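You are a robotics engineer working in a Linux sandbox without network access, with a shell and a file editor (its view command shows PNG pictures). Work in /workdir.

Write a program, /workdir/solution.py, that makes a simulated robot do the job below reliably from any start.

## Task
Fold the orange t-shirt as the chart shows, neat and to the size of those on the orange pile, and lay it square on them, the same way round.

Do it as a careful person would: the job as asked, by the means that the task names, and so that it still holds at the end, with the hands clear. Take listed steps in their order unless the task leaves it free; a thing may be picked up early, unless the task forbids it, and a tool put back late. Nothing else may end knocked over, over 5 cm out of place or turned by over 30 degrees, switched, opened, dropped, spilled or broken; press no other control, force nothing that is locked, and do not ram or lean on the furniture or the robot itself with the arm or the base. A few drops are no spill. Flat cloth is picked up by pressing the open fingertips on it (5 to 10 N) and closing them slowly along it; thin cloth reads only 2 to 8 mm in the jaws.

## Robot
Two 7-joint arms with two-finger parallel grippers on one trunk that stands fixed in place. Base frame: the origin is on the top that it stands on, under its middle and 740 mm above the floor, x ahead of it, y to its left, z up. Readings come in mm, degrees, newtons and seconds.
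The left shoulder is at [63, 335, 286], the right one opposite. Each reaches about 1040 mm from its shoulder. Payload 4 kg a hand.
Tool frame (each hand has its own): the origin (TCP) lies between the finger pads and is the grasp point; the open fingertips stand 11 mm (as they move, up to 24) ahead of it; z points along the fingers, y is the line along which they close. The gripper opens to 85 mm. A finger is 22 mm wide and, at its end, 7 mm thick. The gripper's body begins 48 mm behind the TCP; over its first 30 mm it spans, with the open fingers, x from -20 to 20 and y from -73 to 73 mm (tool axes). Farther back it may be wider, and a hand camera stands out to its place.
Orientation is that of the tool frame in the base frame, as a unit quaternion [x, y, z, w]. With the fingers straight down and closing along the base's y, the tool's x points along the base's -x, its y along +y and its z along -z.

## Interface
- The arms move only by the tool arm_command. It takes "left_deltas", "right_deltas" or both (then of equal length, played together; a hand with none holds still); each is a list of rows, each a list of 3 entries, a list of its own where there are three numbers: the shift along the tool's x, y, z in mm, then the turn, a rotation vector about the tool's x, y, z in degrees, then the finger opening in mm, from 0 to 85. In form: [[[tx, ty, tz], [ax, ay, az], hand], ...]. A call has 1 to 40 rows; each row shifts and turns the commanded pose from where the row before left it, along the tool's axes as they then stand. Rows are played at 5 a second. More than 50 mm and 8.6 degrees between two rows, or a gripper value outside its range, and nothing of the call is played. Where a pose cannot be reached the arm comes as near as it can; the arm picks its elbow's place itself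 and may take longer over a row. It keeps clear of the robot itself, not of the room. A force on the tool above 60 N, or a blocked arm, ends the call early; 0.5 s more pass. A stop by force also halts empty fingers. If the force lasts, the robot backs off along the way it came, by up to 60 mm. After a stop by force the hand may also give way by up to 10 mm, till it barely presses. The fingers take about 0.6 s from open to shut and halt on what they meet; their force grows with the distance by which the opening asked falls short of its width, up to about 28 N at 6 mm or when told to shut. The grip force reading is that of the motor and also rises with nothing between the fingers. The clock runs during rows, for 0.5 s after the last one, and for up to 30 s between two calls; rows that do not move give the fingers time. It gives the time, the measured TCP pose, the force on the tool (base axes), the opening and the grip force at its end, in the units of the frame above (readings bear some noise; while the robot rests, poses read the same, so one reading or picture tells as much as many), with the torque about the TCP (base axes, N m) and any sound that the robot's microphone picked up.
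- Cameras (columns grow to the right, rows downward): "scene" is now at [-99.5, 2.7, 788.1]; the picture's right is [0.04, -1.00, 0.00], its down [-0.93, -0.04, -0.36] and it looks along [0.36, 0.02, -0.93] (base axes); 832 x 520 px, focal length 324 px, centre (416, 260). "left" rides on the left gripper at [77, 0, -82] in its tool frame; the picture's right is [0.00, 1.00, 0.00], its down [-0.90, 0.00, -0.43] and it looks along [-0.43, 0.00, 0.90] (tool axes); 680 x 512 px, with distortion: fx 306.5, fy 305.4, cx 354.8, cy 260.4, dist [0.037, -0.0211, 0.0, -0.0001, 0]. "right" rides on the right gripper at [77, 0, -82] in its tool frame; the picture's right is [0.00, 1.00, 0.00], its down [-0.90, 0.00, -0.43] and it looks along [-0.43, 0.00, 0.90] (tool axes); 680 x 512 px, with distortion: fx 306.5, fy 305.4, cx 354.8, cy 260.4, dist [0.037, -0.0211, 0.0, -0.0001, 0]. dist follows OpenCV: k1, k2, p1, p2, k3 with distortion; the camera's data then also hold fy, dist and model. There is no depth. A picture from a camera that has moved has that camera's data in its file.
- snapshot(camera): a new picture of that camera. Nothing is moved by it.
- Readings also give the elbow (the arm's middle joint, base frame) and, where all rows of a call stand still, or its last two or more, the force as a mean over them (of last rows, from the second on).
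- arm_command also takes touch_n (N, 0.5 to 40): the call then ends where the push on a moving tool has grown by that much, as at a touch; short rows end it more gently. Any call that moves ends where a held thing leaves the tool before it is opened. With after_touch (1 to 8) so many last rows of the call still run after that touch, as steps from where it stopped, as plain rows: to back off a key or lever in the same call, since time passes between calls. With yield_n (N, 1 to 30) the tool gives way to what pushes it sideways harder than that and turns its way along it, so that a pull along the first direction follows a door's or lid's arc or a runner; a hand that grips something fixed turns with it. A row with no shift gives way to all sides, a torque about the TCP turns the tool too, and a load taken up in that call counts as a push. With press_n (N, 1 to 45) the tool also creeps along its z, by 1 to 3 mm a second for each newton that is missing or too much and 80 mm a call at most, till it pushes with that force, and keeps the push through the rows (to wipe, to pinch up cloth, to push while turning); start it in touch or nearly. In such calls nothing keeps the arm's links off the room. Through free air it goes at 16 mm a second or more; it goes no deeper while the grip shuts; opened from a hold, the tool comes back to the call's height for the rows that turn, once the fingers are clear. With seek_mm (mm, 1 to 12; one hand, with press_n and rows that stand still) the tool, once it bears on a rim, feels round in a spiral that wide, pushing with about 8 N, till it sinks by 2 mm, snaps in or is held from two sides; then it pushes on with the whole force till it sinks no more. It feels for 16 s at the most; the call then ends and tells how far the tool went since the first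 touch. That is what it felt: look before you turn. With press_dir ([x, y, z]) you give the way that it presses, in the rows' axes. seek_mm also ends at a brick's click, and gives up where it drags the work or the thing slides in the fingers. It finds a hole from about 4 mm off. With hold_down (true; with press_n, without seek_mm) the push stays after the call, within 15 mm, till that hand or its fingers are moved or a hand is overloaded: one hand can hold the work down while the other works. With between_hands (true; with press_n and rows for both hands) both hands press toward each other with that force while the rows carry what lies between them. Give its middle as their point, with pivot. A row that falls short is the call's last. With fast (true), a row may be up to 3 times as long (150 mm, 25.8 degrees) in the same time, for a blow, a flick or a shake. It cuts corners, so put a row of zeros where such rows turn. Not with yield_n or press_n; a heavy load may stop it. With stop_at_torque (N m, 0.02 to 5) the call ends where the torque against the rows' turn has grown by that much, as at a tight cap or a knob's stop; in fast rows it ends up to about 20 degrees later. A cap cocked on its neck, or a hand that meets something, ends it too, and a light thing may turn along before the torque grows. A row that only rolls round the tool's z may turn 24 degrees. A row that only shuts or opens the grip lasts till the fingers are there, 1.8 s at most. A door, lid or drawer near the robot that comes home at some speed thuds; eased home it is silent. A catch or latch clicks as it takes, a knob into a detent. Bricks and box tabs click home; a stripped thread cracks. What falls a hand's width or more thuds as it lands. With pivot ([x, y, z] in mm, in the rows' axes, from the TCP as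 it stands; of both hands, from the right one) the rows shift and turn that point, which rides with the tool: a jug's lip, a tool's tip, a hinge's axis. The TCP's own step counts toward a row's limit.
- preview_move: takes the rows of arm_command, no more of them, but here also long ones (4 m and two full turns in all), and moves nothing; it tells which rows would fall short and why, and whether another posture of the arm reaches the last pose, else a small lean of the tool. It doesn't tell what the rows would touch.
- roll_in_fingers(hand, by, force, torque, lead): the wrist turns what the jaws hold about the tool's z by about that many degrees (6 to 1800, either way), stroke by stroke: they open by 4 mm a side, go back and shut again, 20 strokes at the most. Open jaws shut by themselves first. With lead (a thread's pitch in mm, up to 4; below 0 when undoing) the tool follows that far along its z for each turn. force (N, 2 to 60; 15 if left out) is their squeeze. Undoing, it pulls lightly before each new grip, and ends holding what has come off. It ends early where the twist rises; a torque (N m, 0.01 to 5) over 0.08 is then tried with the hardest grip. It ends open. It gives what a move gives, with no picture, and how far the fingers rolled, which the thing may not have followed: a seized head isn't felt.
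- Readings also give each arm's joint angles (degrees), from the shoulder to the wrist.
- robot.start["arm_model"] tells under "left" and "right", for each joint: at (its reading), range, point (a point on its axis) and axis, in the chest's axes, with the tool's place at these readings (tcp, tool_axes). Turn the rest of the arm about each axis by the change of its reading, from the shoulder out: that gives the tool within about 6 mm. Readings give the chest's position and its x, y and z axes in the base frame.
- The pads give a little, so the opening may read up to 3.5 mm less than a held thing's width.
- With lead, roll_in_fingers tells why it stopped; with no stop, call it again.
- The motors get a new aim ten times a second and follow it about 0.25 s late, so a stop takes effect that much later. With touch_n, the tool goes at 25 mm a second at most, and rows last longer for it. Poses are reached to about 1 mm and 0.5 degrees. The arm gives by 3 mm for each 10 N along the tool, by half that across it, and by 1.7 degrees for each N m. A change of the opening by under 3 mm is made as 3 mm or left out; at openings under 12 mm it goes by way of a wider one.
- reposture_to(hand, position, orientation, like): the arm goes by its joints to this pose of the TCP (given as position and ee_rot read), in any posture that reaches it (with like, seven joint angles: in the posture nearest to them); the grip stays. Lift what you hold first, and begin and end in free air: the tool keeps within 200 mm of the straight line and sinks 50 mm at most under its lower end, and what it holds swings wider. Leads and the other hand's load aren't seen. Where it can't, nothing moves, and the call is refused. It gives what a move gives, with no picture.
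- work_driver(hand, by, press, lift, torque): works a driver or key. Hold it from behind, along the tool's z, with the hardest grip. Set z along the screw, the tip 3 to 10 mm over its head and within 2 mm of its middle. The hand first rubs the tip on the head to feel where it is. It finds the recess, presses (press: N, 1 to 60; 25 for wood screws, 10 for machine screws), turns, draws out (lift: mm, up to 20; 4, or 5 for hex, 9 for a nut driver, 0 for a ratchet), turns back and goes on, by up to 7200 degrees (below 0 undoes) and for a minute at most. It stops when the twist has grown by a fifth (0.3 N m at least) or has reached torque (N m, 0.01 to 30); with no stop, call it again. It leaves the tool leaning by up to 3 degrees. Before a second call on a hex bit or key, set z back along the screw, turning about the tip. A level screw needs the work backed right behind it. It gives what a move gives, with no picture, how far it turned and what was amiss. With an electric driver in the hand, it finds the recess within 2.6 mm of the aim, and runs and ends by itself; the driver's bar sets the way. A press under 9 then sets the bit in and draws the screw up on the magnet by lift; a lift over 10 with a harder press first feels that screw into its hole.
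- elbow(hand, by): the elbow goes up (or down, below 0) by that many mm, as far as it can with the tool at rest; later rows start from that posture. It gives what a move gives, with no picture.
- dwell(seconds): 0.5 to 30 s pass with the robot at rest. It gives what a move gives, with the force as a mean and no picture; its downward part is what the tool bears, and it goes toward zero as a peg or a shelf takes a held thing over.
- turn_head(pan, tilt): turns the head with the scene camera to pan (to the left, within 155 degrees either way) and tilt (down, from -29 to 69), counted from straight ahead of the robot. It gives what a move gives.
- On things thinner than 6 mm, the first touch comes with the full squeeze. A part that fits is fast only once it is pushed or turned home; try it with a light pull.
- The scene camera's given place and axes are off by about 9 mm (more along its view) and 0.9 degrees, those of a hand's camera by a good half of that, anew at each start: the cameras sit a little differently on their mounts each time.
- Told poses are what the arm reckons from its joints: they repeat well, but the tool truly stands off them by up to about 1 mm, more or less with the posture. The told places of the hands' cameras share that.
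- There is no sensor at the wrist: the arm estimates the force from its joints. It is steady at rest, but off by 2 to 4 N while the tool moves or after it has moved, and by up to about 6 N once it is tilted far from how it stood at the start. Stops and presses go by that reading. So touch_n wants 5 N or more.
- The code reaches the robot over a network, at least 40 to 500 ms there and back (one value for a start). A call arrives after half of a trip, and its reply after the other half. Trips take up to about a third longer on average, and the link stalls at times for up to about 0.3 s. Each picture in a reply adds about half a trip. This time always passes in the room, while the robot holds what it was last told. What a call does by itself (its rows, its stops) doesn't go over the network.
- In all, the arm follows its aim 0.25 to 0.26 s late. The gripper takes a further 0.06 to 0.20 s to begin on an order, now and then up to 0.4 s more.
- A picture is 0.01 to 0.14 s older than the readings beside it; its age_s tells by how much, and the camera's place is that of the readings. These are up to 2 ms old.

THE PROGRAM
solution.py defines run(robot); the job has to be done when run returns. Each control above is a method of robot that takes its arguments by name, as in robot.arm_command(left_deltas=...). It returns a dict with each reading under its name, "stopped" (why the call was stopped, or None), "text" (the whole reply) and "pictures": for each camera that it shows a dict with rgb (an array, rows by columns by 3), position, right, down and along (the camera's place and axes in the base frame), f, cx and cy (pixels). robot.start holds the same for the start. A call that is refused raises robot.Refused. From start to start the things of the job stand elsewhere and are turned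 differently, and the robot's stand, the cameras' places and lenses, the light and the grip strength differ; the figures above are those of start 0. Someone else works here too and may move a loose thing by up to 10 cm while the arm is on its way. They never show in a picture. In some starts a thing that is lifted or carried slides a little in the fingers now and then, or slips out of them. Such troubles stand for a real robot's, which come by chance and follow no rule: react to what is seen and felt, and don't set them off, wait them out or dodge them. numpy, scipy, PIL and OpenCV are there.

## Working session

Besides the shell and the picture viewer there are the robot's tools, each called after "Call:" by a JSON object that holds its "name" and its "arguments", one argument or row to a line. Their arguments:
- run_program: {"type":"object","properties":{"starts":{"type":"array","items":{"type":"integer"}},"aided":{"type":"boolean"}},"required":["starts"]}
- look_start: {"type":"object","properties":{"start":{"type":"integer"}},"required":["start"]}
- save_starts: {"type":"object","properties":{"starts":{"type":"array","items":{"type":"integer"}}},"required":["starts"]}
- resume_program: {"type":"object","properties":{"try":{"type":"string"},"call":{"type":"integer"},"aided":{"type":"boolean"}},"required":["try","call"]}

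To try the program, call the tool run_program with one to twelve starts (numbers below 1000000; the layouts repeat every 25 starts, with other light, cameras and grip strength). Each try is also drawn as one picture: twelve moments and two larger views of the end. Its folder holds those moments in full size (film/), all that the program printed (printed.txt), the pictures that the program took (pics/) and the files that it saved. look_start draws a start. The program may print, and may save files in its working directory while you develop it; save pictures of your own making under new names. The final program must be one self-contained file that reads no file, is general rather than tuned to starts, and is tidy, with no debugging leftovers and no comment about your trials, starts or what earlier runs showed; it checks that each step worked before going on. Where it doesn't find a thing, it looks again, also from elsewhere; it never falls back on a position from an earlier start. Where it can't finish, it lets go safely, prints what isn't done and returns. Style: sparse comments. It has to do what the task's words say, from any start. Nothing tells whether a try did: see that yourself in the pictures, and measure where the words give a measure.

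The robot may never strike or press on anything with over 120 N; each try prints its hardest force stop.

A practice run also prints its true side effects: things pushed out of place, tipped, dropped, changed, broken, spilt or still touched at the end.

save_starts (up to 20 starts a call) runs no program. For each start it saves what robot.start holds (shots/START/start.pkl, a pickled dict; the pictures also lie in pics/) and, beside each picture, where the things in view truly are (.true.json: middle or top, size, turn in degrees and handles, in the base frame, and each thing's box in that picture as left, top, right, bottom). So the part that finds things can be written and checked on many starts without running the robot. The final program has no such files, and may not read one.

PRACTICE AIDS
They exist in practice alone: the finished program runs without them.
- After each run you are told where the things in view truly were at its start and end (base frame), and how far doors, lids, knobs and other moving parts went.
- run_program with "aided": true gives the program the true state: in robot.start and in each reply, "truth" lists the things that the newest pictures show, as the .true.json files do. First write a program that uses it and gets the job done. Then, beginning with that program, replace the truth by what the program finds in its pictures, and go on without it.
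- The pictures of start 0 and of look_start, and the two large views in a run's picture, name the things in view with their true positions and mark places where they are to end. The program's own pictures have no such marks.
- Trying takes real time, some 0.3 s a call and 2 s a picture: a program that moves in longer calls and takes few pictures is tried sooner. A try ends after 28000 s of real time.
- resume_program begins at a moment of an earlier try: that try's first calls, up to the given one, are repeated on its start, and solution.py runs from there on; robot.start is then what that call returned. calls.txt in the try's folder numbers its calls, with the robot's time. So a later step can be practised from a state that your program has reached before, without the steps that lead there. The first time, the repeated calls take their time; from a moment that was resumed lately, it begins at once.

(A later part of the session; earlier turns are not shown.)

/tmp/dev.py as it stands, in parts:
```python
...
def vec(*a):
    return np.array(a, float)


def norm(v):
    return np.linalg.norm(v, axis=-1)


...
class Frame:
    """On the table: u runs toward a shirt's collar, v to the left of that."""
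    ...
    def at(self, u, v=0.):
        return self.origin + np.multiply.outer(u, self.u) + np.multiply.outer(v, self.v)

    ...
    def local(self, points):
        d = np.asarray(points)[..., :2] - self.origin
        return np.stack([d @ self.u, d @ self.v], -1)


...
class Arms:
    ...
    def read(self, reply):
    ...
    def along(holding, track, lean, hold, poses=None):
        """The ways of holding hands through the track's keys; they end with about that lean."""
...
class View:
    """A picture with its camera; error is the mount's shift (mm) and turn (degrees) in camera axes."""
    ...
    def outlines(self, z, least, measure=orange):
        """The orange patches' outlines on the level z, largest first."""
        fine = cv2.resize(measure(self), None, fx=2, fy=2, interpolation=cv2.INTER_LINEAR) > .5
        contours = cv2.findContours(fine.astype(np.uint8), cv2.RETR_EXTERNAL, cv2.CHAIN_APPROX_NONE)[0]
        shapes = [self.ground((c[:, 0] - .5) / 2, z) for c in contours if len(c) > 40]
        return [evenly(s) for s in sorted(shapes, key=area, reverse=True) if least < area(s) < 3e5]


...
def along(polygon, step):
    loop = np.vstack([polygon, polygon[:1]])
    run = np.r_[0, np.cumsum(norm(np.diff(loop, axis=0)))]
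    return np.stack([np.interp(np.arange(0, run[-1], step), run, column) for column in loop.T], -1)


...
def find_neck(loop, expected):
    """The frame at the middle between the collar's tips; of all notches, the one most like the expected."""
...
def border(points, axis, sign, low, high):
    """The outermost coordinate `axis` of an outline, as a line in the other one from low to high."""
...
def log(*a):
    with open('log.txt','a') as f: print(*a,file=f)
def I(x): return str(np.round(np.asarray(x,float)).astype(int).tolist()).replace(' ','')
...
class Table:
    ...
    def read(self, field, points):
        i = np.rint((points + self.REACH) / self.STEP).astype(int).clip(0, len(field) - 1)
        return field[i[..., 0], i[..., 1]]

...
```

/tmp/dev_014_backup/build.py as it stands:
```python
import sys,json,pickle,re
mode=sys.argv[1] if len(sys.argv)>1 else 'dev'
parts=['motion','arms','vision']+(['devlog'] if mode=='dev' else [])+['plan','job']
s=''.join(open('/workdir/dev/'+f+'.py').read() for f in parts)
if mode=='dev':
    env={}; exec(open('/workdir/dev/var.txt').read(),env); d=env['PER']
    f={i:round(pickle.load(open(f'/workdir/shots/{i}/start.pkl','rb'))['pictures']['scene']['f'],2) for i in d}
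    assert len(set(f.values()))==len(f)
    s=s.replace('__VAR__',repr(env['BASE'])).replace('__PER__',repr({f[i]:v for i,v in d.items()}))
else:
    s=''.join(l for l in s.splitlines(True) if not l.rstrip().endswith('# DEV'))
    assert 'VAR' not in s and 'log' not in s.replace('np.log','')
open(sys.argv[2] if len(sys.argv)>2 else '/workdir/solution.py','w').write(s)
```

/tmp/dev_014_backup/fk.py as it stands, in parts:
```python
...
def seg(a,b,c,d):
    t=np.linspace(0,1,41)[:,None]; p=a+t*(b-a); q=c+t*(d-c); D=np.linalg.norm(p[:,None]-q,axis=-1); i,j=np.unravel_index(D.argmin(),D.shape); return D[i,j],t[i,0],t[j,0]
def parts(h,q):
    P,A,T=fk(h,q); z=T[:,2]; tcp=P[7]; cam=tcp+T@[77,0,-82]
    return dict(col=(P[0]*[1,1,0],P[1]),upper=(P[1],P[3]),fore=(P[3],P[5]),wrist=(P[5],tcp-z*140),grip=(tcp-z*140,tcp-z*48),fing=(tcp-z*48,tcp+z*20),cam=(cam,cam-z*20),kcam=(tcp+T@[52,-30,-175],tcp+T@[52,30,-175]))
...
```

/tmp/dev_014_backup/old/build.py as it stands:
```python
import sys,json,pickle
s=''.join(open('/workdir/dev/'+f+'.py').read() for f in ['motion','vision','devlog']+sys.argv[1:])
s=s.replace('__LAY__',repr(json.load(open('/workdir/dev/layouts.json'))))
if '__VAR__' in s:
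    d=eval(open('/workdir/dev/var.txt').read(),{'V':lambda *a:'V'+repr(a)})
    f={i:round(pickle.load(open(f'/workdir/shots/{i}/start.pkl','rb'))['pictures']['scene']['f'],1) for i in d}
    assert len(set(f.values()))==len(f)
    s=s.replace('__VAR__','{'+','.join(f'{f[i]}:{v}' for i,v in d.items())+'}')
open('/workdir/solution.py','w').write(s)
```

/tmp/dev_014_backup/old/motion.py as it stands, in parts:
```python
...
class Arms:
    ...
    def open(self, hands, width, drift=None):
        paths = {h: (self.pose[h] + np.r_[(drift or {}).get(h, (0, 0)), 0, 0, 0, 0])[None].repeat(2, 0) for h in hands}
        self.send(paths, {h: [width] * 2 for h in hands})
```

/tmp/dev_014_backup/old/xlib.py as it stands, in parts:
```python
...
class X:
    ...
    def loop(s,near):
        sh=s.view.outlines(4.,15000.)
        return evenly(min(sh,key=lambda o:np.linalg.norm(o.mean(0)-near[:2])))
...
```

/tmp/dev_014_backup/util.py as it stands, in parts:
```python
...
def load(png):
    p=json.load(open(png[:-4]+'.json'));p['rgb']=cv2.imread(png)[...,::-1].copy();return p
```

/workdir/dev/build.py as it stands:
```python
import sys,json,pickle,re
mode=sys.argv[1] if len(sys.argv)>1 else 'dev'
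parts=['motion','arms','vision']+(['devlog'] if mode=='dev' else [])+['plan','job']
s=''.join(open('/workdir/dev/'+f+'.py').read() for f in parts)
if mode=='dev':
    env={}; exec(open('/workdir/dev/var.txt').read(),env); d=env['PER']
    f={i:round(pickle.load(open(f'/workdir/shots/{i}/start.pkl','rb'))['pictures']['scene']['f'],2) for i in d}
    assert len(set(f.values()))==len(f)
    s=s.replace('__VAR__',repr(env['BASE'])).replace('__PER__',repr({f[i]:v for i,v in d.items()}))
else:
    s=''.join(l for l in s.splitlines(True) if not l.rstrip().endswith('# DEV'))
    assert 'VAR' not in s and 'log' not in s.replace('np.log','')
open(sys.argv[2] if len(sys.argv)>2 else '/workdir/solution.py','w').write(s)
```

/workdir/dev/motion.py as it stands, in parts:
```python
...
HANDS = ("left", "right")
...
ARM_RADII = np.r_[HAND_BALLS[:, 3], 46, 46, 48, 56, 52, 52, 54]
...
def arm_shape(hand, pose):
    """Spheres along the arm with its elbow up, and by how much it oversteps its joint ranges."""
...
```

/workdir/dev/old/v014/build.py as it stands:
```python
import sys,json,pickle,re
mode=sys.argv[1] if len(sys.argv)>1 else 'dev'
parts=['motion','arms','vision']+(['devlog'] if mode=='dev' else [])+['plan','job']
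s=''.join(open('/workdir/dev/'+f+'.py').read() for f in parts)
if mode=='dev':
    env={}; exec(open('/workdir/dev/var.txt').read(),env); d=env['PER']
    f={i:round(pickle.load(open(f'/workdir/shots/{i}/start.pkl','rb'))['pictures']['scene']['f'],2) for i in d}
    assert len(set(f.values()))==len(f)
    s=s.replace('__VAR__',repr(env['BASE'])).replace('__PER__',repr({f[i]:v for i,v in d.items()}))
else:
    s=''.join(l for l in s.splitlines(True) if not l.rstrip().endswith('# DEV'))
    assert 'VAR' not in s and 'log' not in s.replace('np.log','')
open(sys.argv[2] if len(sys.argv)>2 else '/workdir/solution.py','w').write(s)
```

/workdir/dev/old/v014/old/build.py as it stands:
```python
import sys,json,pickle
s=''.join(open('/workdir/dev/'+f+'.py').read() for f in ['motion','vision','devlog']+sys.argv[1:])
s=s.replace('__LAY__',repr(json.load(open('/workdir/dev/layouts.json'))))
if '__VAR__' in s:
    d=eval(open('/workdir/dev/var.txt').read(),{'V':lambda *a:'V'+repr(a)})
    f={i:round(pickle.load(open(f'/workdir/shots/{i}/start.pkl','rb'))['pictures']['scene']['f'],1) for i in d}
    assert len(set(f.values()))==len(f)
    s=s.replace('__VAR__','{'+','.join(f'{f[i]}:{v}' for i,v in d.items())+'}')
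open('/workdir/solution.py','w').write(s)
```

```bash
cd /workdir; python3 dev/build.py dev /tmp/dev.py; cat > dev/crease.py <<'E'
import sys,re,glob,json,os
exec(open('/tmp/dev.py').read())
def pic(f):
    p=json.load(open(f[:-4]+'.json')); p['rgb']=cv2.imread(f)[...,::-1]; return p
run_=sys.argv[1]
for s in sys.argv[2].split(','):
    d=f'/workdir/runs/{run_}_start{s}'; t=open(d+'/log.txt').read()
    err=np.array(eval(re.search(r'scene (\[.*?\])',t)[1])); w=eval(re.search(r'pile \S+ \S+ (\S+)',t)[1])[1]
    fs=sorted(glob.glob(d+'/pics/*_scene.png'))[2:]
    sides=re.findall(r'side (-?1) \w+ (\S+) (\S+)',t); side=int(sides[0][0])
    if len(sides)<2: continue
    F=Frame(eval(sides[1][1]),float(sides[1][2])); o=f'{s:>3} w{w}'
    for name,f in (('half',fs[2]),('strip',fs[3])):
        v=View(pic(f),err); loop=min(v.outlines(4.,12000.),key=lambda o:norm(o.mean(0)-F.at(240))); loop=along(loop[(abs(loop[:,1])>42)|(loop[:,0]>112)],2.)
        P=F.local(loop); n=find_neck(loop,Frame(F.at(480),F.degrees))
        o+=f' | {name} 1st '+I([side*border(P,1,side,u-25,u+25)(u) for u in (35,160,280,410)])
        o+=' 2nd '+I([-side*border(P,1,-side,u-25,u+25)(u) for u in ((35,160,280,410) if name=='strip' else (35,160))])+' neck '+(I(F.local(n.origin)*vec(1,side)) if n else '-')
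    print(o)
E
python3 dev/crease.py 014 2,0,17,4,13,9,3,8,7,20,1
```

```text
  2 w206 | half 1st [98,106,108,105] 2nd [175,176] neck [484,-3] | strip 1st [85,93,97,97] 2nd [109,114,117,119] neck [482,-14]
  0 w209 | half 1st [107,99,94,105] 2nd [179,178] neck [494,-1] | strip 1st [95,93,91,100] 2nd [113,117,121,125] neck [491,-12]
 17 w205 | half 1st [92,99,103,104] 2nd [174,177] neck [476,2] | strip 1st [83,97,108,119] 2nd [104,111,111,109] neck [476,-7]
  4 w200 | half 1st [77,96,104,109] 2nd [169,174] neck [471,5] | strip 1st [69,89,101,113] 2nd [101,106,106,107] neck [470,-2]
 13 w206 | half 1st [96,107,115,121] 2nd [173,179] neck [485,-1] | strip 1st [85,99,109,116] 2nd [105,110,109,110] neck [483,-8]
  9 w205 | half 1st [83,84,85,104] 2nd [172,181] neck [477,-2] | strip 1st [74,79,86,112] 2nd [102,113,113,111] neck [476,-11]
  3 w204 | half 1st [73,55,84,96] 2nd [176,178] neck [476,-2] | strip 1st [66,54,79,89] 2nd [101,107,110,111] neck [473,-16]
  8 w209 | half 1st [109,111,108,99] 2nd [175,177] neck [481,-2] | strip 1st [97,101,105,111] 2nd [109,109,103,95] neck [481,10]
  7 w211 | half 1st [100,104,107,108] 2nd [175,176] neck [491,2] | strip 1st [87,94,97,101] 2nd [112,119,120,118] neck [486,-7]
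 20 w204 | half 1st [82,82,83,100] 2nd [174,177] neck [478,-2] | strip 1st [73,79,82,100] 2nd [108,114,116,114] neck [477,-13]
  1 w205 | half 1st [107,111,112,108] 2nd [173,178] neck [478,2] | strip 1st [95,112,125,139] 2nd [113,107,93,71] neck [481,35]
```

```bash
cd /workdir; python3 dev/grid.py 014 4,9,20,3 drag,half 1.0 2 '(120,460,60,480)'; for s in 4 9 20 3 0 7; do grep -A9 '^drag' runs/014_start$s/log.txt | grep -E '^(drag|t=)' | cut -c1-150; done
```

```text
drag [[50,104],[385,107]]
t=102.4 r=984  | l [77,188,60,102,-4,19] e1/0 F[0,0,1] w44.0 | r [147,-159,60,281,2,-11] e2/0 F[-1,0,1] w43.7
t=103.5 r=989  | l [76,188,13,101,-4,20] e1/0 F[0,0,2] w44.0 | r [148,-160,11,281,2,-12] e0/0 F[-2,0,0] w43.7
t=115.5 r=1244  | r [149,-161,6,281,3,-12] e5/1 F[1,0,7] w6.5 | l [76,191,7,101,-4,20] e6/0 F[1,-1,7] w6.5
t=117.1 r=1289  | l [51,176,12,100,0,17] e2/0 F[0,0,1] w6.5 | r [115,-177,12,280,-5,-14] e2/1 F[-1,0,0] w4.7
t=119.3 r=1344  | r [115,-177,12,280,-5,-14] e0/0 F[-1,0,0] w35.6 | l [50,177,12,100,0,17] e1/0 F[0,-1,0] w36.0
t=123.9 r=1358  | l [380,479,330,205,0,0] e1/0 F[0,0,0] w36.3 | r [380,-480,330,155,0,0] e1/0 F[-1,0,0] w35.6
drag [[50,105],[385,114]]
t=114.0 r=1070  | l [89,212,60,96,-2,24] e1/0 F[0,0,0] w43.5 | r [134,-138,57,276,1,-8] e1/0 F[2,1,2] w44.4
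t=115.1 r=1074  | l [90,213,13,96,-2,24] e1/0 F[0,2,0] w43.5 | r [135,-138,11,276,1,-8] e0/0 F[0,1,-1] w44.4
t=127.2 r=1375  | r [136,-138,6,276,1,-8] e5/1 F[0,2,7] w4.3 | l [90,217,8,96,-2,24] e6/0 F[-1,0,8] w4.1
t=129.1 r=1416  | l [3,177,13,100,0,16] e1/0 F[1,0,2] w4.1 | r [75,-175,12,280,-1,-16] e2/0 F[1,1,2] w4.3
t=130.6 r=1451  | r [75,-175,12,280,-1,-16] e0/0 F[1,2,1] w36.5 | l [4,177,13,100,0,15] e0/0 F[1,2,1] w36.0
t=135.5 r=1517  | l [381,477,331,205,-1,2] e2/0 F[-1,2,1] w36.0 | r [380,-479,330,155,0,0] e0/0 F[1,0,0] w36.5
drag [[50,-105],[385,-113]]
t=107.8 r=944  | l [141,152,58,81,2,12] e1/0 F[0,0,-1] w44.5 | r [76,-199,58,261,-3,-20] e3/0 F[1,0,0] w44.1
t=108.8 r=949  | l [142,153,12,81,2,12] e1/0 F[0,1,0] w44.5 | r [77,-197,13,261,-3,-20] e1/0 F[0,0,2] w44.1
t=113.8 r=1063  | l [143,154,6,81,2,12] e6/0 F[-1,1,7] w4.7 | r [77,-201,7,261,-3,-20] e7/0 F[1,0,7] w4.7
t=115.4 r=1114  | l [90,172,13,76,-3,15] e2/0 F[1,-1,0] w4.7 | r [-4,-176,12,256,1,-15] e2/0 F[0,-1,1] w4.7
t=116.8 r=1148  | l [90,172,13,76,-3,14] e0/0 F[1,0,-1] w35.5 | r [-4,-177,12,256,1,-15] e1/0 F[0,0,1] w35.5
t=121.6 r=1231  | l [382,477,329,205,0,0] e3/0 F[-2,0,-1] w35.5 | r [379,-480,330,156,-1,-2] e2/0 F[-1,0,0] w35.5
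drag [[50,-107],[385,-111]]
t=99.5 r=802  | l [261,-116,56,128,0,0] e2/0 F[-1,0,0] w44.6 | r [55,159,58,298,-5,11] e0/0 F[-2,1,0] w43.9
t=101.3 r=816  | l [263,-117,9,128,0,0] e0/0 F[-2,-1,2] w44.6 | r [54,160,11,298,-5,11] e1/0 F[-1,-2,0] w43.9
t=104.7 r=877  | r [54,163,7,298,-6,11] e5/0 F[-2,-1,8] w5.0 | l [264,-117,5,128,0,0] e4/0 F[-1,0,6] w5.0
t=106.7 r=915  | l [172,-183,11,122,-2,-1] e28/2 F[-1,1,1] w5.0 | r [-10,113,11,291,-1,2] e12/1 F[1,0,0] w5.0
t=108.6 r=954  | l [151,-199,14,119,-6,-3] e1/1 F[1,1,1] w5.0 | r [-19,106,14,290,-3,1] e0/0 F[0,0,0] w5.0
t=110.0 r=979  | r [-19,106,14,290,-3,1] e0/0 F[0,0,0] w36.0 | l [150,-199,15,120,-5,-3] e1/0 F[0,0,-1] w35.6
drag [[50,114],[385,112]]
t=117.3 r=1071  | l [87,200,60,101,-4,20] e1/0 F[0,0,0] w44.0 | r [152,-148,57,271,0,-8] e1/0 F[3,1,3] w44.4
t=118.3 r=1079  | l [87,200,14,101,-4,20] e1/0 F[1,0,-2] w44.0 | r [151,-147,10,271,0,-8] e1/0 F[2,0,4] w44.4
t=126.5 r=1325  | r [151,-148,6,271,0,-8] e4/0 F[2,2,7] w4.4 | l [87,203,8,101,-4,20] e7/0 F[0,-1,9] w4.8
t=128.3 r=1373  | l [-5,177,11,104,1,15] e3/0 F[2,0,-1] w4.8 | r [79,-170,13,274,-2,-15] e1/0 F[2,1,3] w4.0
t=129.7 r=1403  | r [79,-170,13,274,-2,-15] e0/0 F[2,1,3] w36.0 | l [-4,177,11,104,1,15] e0/0 F[1,0,-1] w36.0
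t=134.3 r=1470  | l [379,480,331,205,-2,2] e2/0 F[1,1,0] w36.0 | r [379,-479,330,155,0,0] e1/0 F[0,2,2] w36.0
drag [[50,-109],[385,-115]]
t=122.4 r=1017  | l [173,172,60,85,1,12] e2/0 F[2,0,0] w43.7 | r [74,-168,60,254,-4,-15] e1/0 F[1,-1,-1] w44.4
t=123.8 r=1023  | l [175,174,11,85,1,12] e1/0 F[0,1,1] w43.7 | r [75,-169,12,254,-5,-16] e0/0 F[1,-1,1] w44.4
t=132.5 r=1221  | l [175,175,6,84,1,12] e4/1 F[0,2,8] w4.4 | r [75,-170,7,255,-4,-15] e5/1 F[0,-1,8] w4.8
t=134.0 r=1275  | l [136,182,13,86,-5,13] e1/0 F[-1,0,1] w4.1 | r [43,-166,12,253,0,-14] e2/0 F[2,-2,0] w4.8
t=135.8 r=1305  | l [135,182,13,86,-5,13] e1/0 F[0,-1,2] w35.9 | r [43,-166,12,253,0,-14] e0/0 F[2,-2,0] w35.5
t=140.4 r=1333  | l [379,479,331,205,0,0] e1/0 F[0,1,0] w35.9 | r [381,-478,331,155,0,0] e1/0 F[0,-1,0] w35.5
```

View /workdir/pics/t.png

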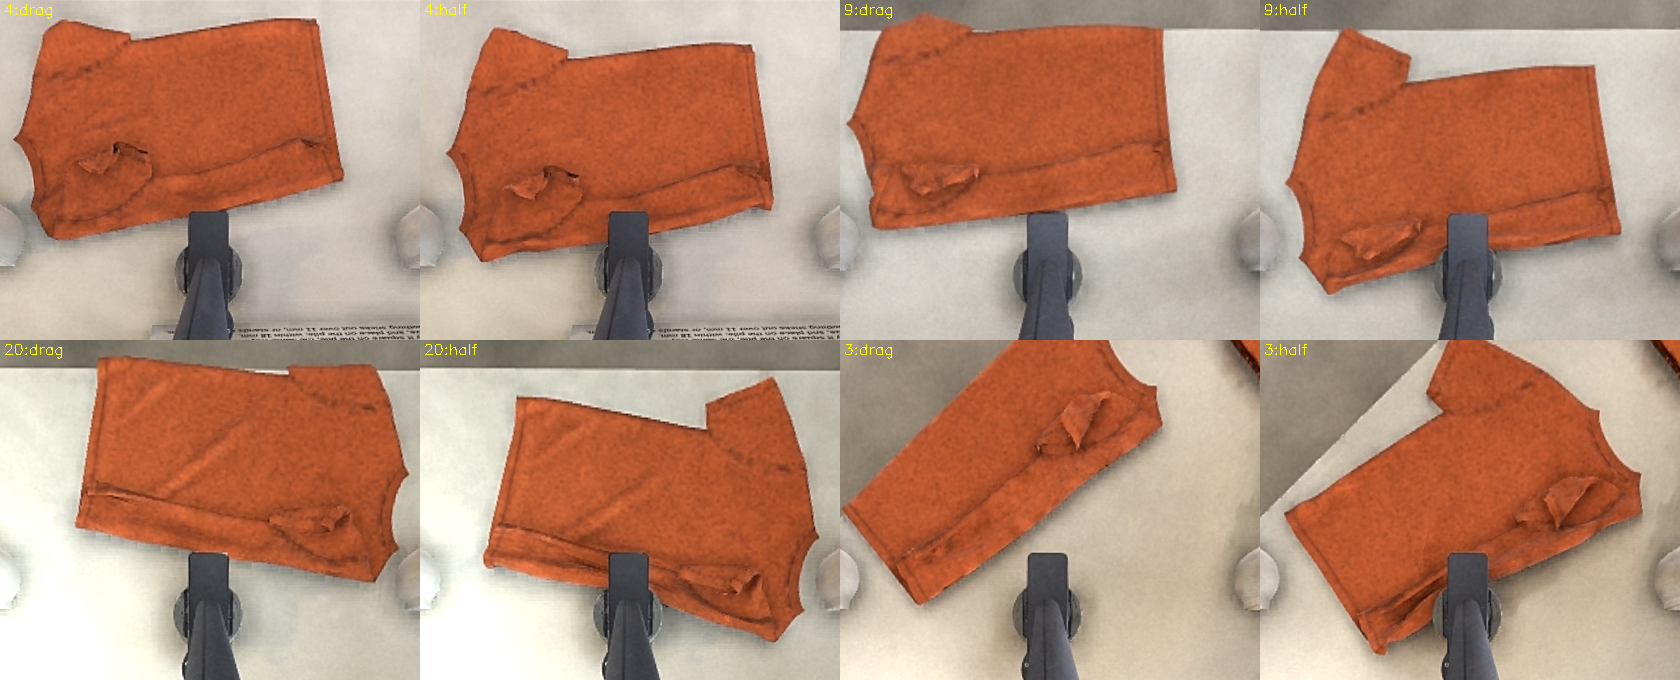

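```bash
cd /workdir; cat dev/fk.py dev/fitcol.py; python3 - <<'E'
import json
L=json.load(open('dev/layouts.json'))
for k,v in L.items(): print(k,v)
E
grep -h -c '!!' runs/01[0-6]_*/log.txt | paste -sd+ | bc; grep -h -o -E "\(row [0-9]+: [^;]*;" runs/0*/log.txt | sed 's/row [0-9]*: //' | sort | uniq -c
```

```text
import numpy as np,pickle,re,glob
from scipy.spatial.transform import Rotation as R
S=pickle.load(open('/workdir/shots/0/start.pkl','rb'))
def fk(h,q):
    m=S['arm_model'][h]; P=np.array(m['point']+[m['tcp']],float); A=np.array(m['axis'],float); T=np.array(m['tool_axes'],float).T
    for i in range(7):
        r=R.from_rotvec(A[i]/np.linalg.norm(A[i])*(q[i]-m['at'][i]),degrees=True)
        P[i+1:]=P[i]+r.apply(P[i+1:]-P[i]); A[i+1:]=r.apply(A[i+1:]) if i<6 else A[i+1:]; T=r.as_matrix()@T
    return P+[0,0,285.7],A,T
def seg(a,b,c,d):
    t=np.linspace(0,1,41)[:,None]; p=a+t*(b-a); q=c+t*(d-c); D=np.linalg.norm(p[:,None]-q,axis=-1); i,j=np.unravel_index(D.argmin(),D.shape); return D[i,j],t[i,0],t[j,0]
def parts(h,q):
    P,A,T=fk(h,q); z=T[:,2]; tcp=P[7]; cam=tcp+T@[77,0,-82]
    return dict(col=(P[0]*[1,1,0],P[1]),upper=(P[1],P[3]),fore=(P[3],P[5]),wrist=(P[5],tcp-z*140),grip=(tcp-z*140,tcp-z*48),fing=(tcp-z*48,tcp+z*20),cam=(cam,cam-z*20),kcam=(tcp+T@[52,-30,-175],tcp+T@[52,30,-175]))
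if __name__=='__main__':
  np.set_printoptions(precision=0,suppress=True)
  for f in sorted(glob.glob('/workdir/runs/012*/log.txt')):
    for l in open(f):
        q=re.findall(r'q(\[[-\d,]+\])',l)
        if len(q)==2:
            ql,qr=eval(q[0]),eval(q[1]); a,b=parts('left',ql),parts('right',qr)
            r=sorted((seg(*a[i],*b[j])+(i,j) for i in a for j in b))
            print(f.split('/')[-2][4:],' | '.join('%s(%.1f)-%s(%.1f) %.0f'%(i,s,j,t,d) for d,s,t,i,j in r[:5]))
import json,glob,re,collections,sys
exec(open('/workdir/dev/motion.py').read()); exec(open('/workdir/dev/devlog.py').read())
D=[x for f in glob.glob('/workdir/runs/013*/probe.json') for x in json.load(open(f))]
B=[];Fr=[];K=[];skip=0
for x in D:
    s,q,r=map(np.array,(x['s'],x['q'],x['r'])); fine=np.linspace(s,q,29)
    m=re.search(r'short: row (\d+)',x['text'])
    if not m: Fr+=[np.r_[p,r] for p in fine[-12::2]]; continue
    i=int(m[1])-x['lead']
    if i<2 or 'would meet' not in x['text']: skip+=1; continue
    B.append(np.r_[(fine[i]+fine[i-1])/2,r]); K.append(x['k']); Fr+=[np.r_[p,r] for p in fine[:i-1][::-2][:5]]
B=np.array(B);Fr=np.array(Fr);K=np.array(K)
if __name__=='__main__':
    print(len(B),len(Fr),skip)
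    S=strain(B,[],40)-40; S[:,:6]=-99; m=(S.shape[1]-len(ARM_RADII)**2)//2; S[:,m:2*m]=-99
    g=collections.defaultdict(list)
    for s in S: g[what(int(s.argmax()),0)].append(int(s.max()))
    for k,v in sorted(g.items(),key=lambda kv:-len(kv[1]))[:26]: print(k,len(v),sorted(v)[:14],max(v))
    print(np.percentile(S.max(1),[0,2,10,50,90]))
0 {'a': 0, 'edge': 364.0, 'pile': [114.0, -535.0], 'pyaw': 108.0, 'hem': [[191.0, 34.0], [239.0, -290.0]]}
1 {'a': 45, 'edge': 362.0, 'pile': [573.0, -408.0], 'pyaw': 156.0, 'hem': [[253.0, 26.0], [509.0, -178.0]]}
2 {'a': 0, 'edge': 436.0, 'pile': [225.0, -543.0], 'pyaw': 103.0, 'hem': [[353.0, -46.0], [296.0, -369.0]]}
3 {'a': 45, 'edge': 320.0, 'pile': [473.0, -360.0], 'pyaw': 125.0, 'hem': [[156.0, 58.0], [407.0, -152.0]]}
4 {'a': 0, 'edge': 434.0, 'pile': [148.0, -612.0], 'pyaw': 115.0, 'hem': [[317.0, -39.0], [286.0, -365.0]]}
5 {'a': 180, 'edge': 86.0, 'pile': [152.0, 526.0], 'pyaw': -77.0, 'hem': [[174.0, -39.0], [39.0, 260.0]]}
6 {'a': 45, 'edge': 336.0, 'pile': [439.0, -375.0], 'pyaw': 134.0, 'hem': [[208.0, 95.0], [401.0, -171.0]]}
7 {'a': 0, 'edge': 426.0, 'pile': [210.0, -549.0], 'pyaw': 69.0, 'hem': [[260.0, -23.0], [272.0, -350.0]]}
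8 {'a': 45, 'edge': 324.0, 'pile': [589.0, -475.0], 'pyaw': 134.0, 'hem': [[307.0, -57.0], [559.0, -266.0]]}
9 {'a': 0, 'edge': 374.0, 'pile': [149.0, -533.0], 'pyaw': 78.0, 'hem': [[221.0, 3.0], [243.0, -324.0]]}
10 {'a': 0, 'edge': 434.0, 'pile': [165.0, -574.0], 'pyaw': 67.0, 'hem': [[340.0, -89.0], [257.0, -406.0]]}
11 {'a': 0, 'edge': 384.0, 'pile': [119.0, -541.0], 'pyaw': 118.0, 'hem': [[229.0, -12.0], [262.0, -339.0]]}
12 {'a': 0, 'edge': 442.0, 'pile': [187.0, -602.0], 'pyaw': 74.0, 'hem': [[332.0, -71.0], [209.0, -375.0]]}
13 {'a': 0, 'edge': 424.0, 'pile': [215.0, -557.0], 'pyaw': 109.0, 'hem': [[293.0, 21.0], [332.0, -305.0]]}
14 {'a': 0, 'edge': 386.0, 'pile': [198.0, -560.0], 'pyaw': 97.0, 'hem': [[277.0, 6.0], [263.0, -321.0]]}
15 {'a': 0, 'edge': 418.0, 'pile': [187.0, -582.0], 'pyaw': 113.0, 'hem': [[335.0, -54.0], [247.0, -370.0]]}
16 {'a': 45, 'edge': 325.0, 'pile': [498.0, -345.0], 'pyaw': 137.0, 'hem': [[233.0, 99.0], [356.0, -205.0]]}
17 {'a': 45, 'edge': 298.0, 'pile': [623.0, -531.0], 'pyaw': 141.0, 'hem': [[245.0, -35.0], [530.0, -197.0]]}
18 {'a': 0, 'edge': 440.0, 'pile': [223.0, -596.0], 'pyaw': 70.0, 'hem': [[313.0, -73.0], [211.0, -385.0]]}
19 {'a': 0, 'edge': 398.0, 'pile': [149.0, -562.0], 'pyaw': 81.0, 'hem': [[234.0, -16.0], [203.0, -343.0]]}
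20 {'a': 0, 'edge': 370.0, 'pile': [124.0, -547.0], 'pyaw': 94.0, 'hem': [[209.0, 0.0], [213.0, -328.0]]}
21 {'a': 0, 'edge': 444.0, 'pile': [241.0, -556.0], 'pyaw': 100.0, 'hem': [[345.0, -24.0], [314.0, -351.0]]}
22 {'a': 0, 'edge': 420.0, 'pile': [212.0, -612.0], 'pyaw': 108.0, 'hem': [[354.0, -80.0], [280.0, -399.0]]}
23 {'a': 45, 'edge': 348.0, 'pile': [484.0, -312.0], 'pyaw': 141.0, 'hem': [[204.0, 109.0], [357.0, -181.0]]}
24 {'a': 45, 'edge': 340.0, 'pile': [661.0, -464.0], 'pyaw': 121.0, 'hem': [[338.0, -71.0], [524.0, -341.0]]}
     24 (joint 1 at its end (1 is at the shoulder);
      2 (joint 1, 4 at its end (1 is at the shoulder);
      2 (joint 1, 4, 6 at its end (1 is at the shoulder);
     21 (joint 4 at its end (1 is at the shoulder);
      2 (joint 4, 7 at its end (1 is at the shoulder);
     44 (the arm would meet the other arm;
     14 (the arm would meet the robot's body;bash: bc: command not found
```

```bash
cd /workdir; cat > dev/refus.py <<'E'
import sys; sys.path.insert(0,'/workdir/dev')
from fk import *
exec(open('/workdir/dev/motion.py').read())
np.set_printoptions(precision=0,suppress=True)
for f in sorted(glob.glob('/workdir/runs/%s*/log.txt'%sys.argv[1])):
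    for l in open(f):
        m=re.match(r'\s+!! (\S+) (\S+) (\S+) (.*)',l)
        if not m or 'meet' not in m[4]: continue
        ql,qr,p=eval(m[1]),eval(m[2]),np.array(eval(m[3]),float); a,b=parts('left',ql),parts('right',qr)
        r=sorted((seg(*a[i],*b[j])+(i,j) for i in a for j in b))
        dev=[norm(arm_shape(h,p[6*k:6*k+6])[0][13]-x['upper'][1]) for k,(h,x) in enumerate(zip(HANDS,(a,b)))]
        A,B=arm_shape('left',p[:6])[0],arm_shape('right',p[6:])[0]; g=norm(A[:,None]-B)-ARM_RADII[:,None]-ARM_RADII
        print(f.split('/')[-2][4:],'body' if 'body' in m[4] else 'arm ','dev',np.array(dev),'model gap %.0f'%g.min(),tuple(map(int,np.unravel_index(g.argmin(),g.shape))),' | '.join('%s(%.1f)-%s(%.1f) %.0f'%(i,s,j,t,d) for d,s,t,i,j in r[:2]))
E
python3 dev/refus.py 014; python3 - <<'E'
import pickle
m=pickle.load(open('/workdir/shots/0/start.pkl','rb'))['arm_model']['left']
print(m)
E
```

```text
start0 arm  dev [106. 291.] model gap -5 (6, 0) kcam(1.0)-fing(1.0) 34 | wrist(0.7)-fing(1.0) 54
start13 arm  dev [89. 45.] model gap 29 (6, 15) kcam(1.0)-upper(0.5) 94 | cam(1.0)-upper(0.3) 116
start16 arm  dev [114.  27.] model gap 37 (15, 9) wrist(0.0)-upper(0.4) 131 | fore(1.0)-upper(0.4) 131
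start16 arm  dev [147. 125.] model gap 27 (13, 12) wrist(0.0)-upper(0.4) 112 | fore(1.0)-upper(0.4) 112
start16 arm  dev [228. 135.] model gap 24 (15, 9) wrist(0.0)-upper(0.4) 112 | fore(1.0)-upper(0.4) 112
start16 arm  dev [352. 129.] model gap 15 (15, 9) wrist(0.0)-upper(0.5) 103 | fore(1.0)-upper(0.5) 103
start16 arm  dev [358. 128.] model gap 25 (15, 9) wrist(0.0)-upper(0.5) 111 | fore(1.0)-upper(0.5) 111
start17 arm  dev [22.  4.] model gap 31 (9, 13) kcam(1.0)-fore(0.4) 117 | wrist(0.1)-fore(0.1) 138
start2 arm  dev [ 5. 72.] model gap 41 (10, 12) upper(0.1)-wrist(0.0) 136 | upper(0.1)-fore(1.0) 136
start2 arm  dev [ 6. 72.] model gap 41 (16, 10) upper(0.1)-wrist(0.0) 136 | upper(0.1)-fore(1.0) 136
start20 arm  dev [67. 22.] model gap 20 (3, 4) grip(0.7)-cam(0.0) 89 | fing(0.0)-cam(0.0) 94
start20 arm  dev [48. 39.] model gap 21 (8, 16) wrist(0.7)-upper(0.2) 116 | grip(0.0)-upper(0.1) 120
start20 body dev [75. 79.] model gap 82 (1, 4) grip(0.5)-col(0.6) 112 | wrist(1.0)-col(0.7) 115
start20 body dev [103.  81.] model gap 93 (4, 4) grip(0.7)-col(0.4) 109 | fing(0.0)-col(0.4) 111
start20 body dev [93. 83.] model gap 100 (1, 4) grip(0.7)-col(0.5) 113 | fing(0.0)-col(0.4) 116
start20 body dev [93. 82.] model gap 110 (1, 4) grip(0.7)-col(0.5) 113 | fing(0.0)-col(0.4) 116
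start20 body dev [93. 84.] model gap 120 (1, 4) grip(0.7)-col(0.5) 113 | fing(0.0)-col(0.4) 116
start3 arm  dev [113.  97.] model gap 30 (13, 12) wrist(0.0)-upper(0.4) 129 | fore(1.0)-upper(0.4) 129
start3 arm  dev [306. 101.] model gap 19 (15, 9) wrist(0.0)-upper(0.5) 113 | fore(1.0)-upper(0.5) 113
start3 arm  dev [369.   3.] model gap 21 (13, 12) kcam(1.0)-col(0.8) 124 | wrist(0.0)-upper(0.3) 126
start4 arm  dev [ 10. 233.] model gap 23 (10, 12) fing(1.0)-fing(1.0) 115 | upper(0.2)-wrist(0.0) 126
start4 arm  dev [76. 44.] model gap 21 (9, 14) wrist(0.0)-upper(0.7) 99 | fore(1.0)-upper(0.7) 99
start4 arm  dev [78. 56.] model gap 23 (9, 15) wrist(0.0)-upper(0.6) 103 | fore(1.0)-upper(0.6) 103
start4 body dev [ 97. 107.] model gap 124 (5, 16) grip(0.7)-col(0.7) 121 | fing(0.0)-col(0.6) 124
{'at': [29.03, 43.98, -19.12, 47.23, 13.14, 90.34, 137.04], 'range': [[-175.0, 175.0], [-126.0, 126.0], [-175.0, 175.0], [2.0, 145.0], [-175.0, 175.0], [-117.0, 117.0], [-175.0, 175.0]], 'point': [[60.0, 330.0, -128.3], [62.6, 334.7, 0.0], [193.4, 269.4, 151.4], [317.0, 194.0, 304.3], [465.3, 47.4, 307.1], [542.7, -24.9, 307.9], [542.7, -25.1, 140.4]], 'axis': [[0.0, 0.0, -1.0], [0.4852, 0.8744, 0.0], [0.6072, -0.3369, 0.7196], [0.6645, 0.7118, -0.2275], [0.732, -0.6812, 0.0069], [0.6813, 0.732, -0.0001], [0.0006, -0.0007, -1.0]], 'slides': [False, False, False, False, False, False, False], 'tcp': [542.8, -25.2, -1.6], 'tool_axes': [[-1.0, -0.0004, -0.0006], [-0.0004, 1.0, -0.0007], [0.0006, -0.0007, -1.0]]}
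```

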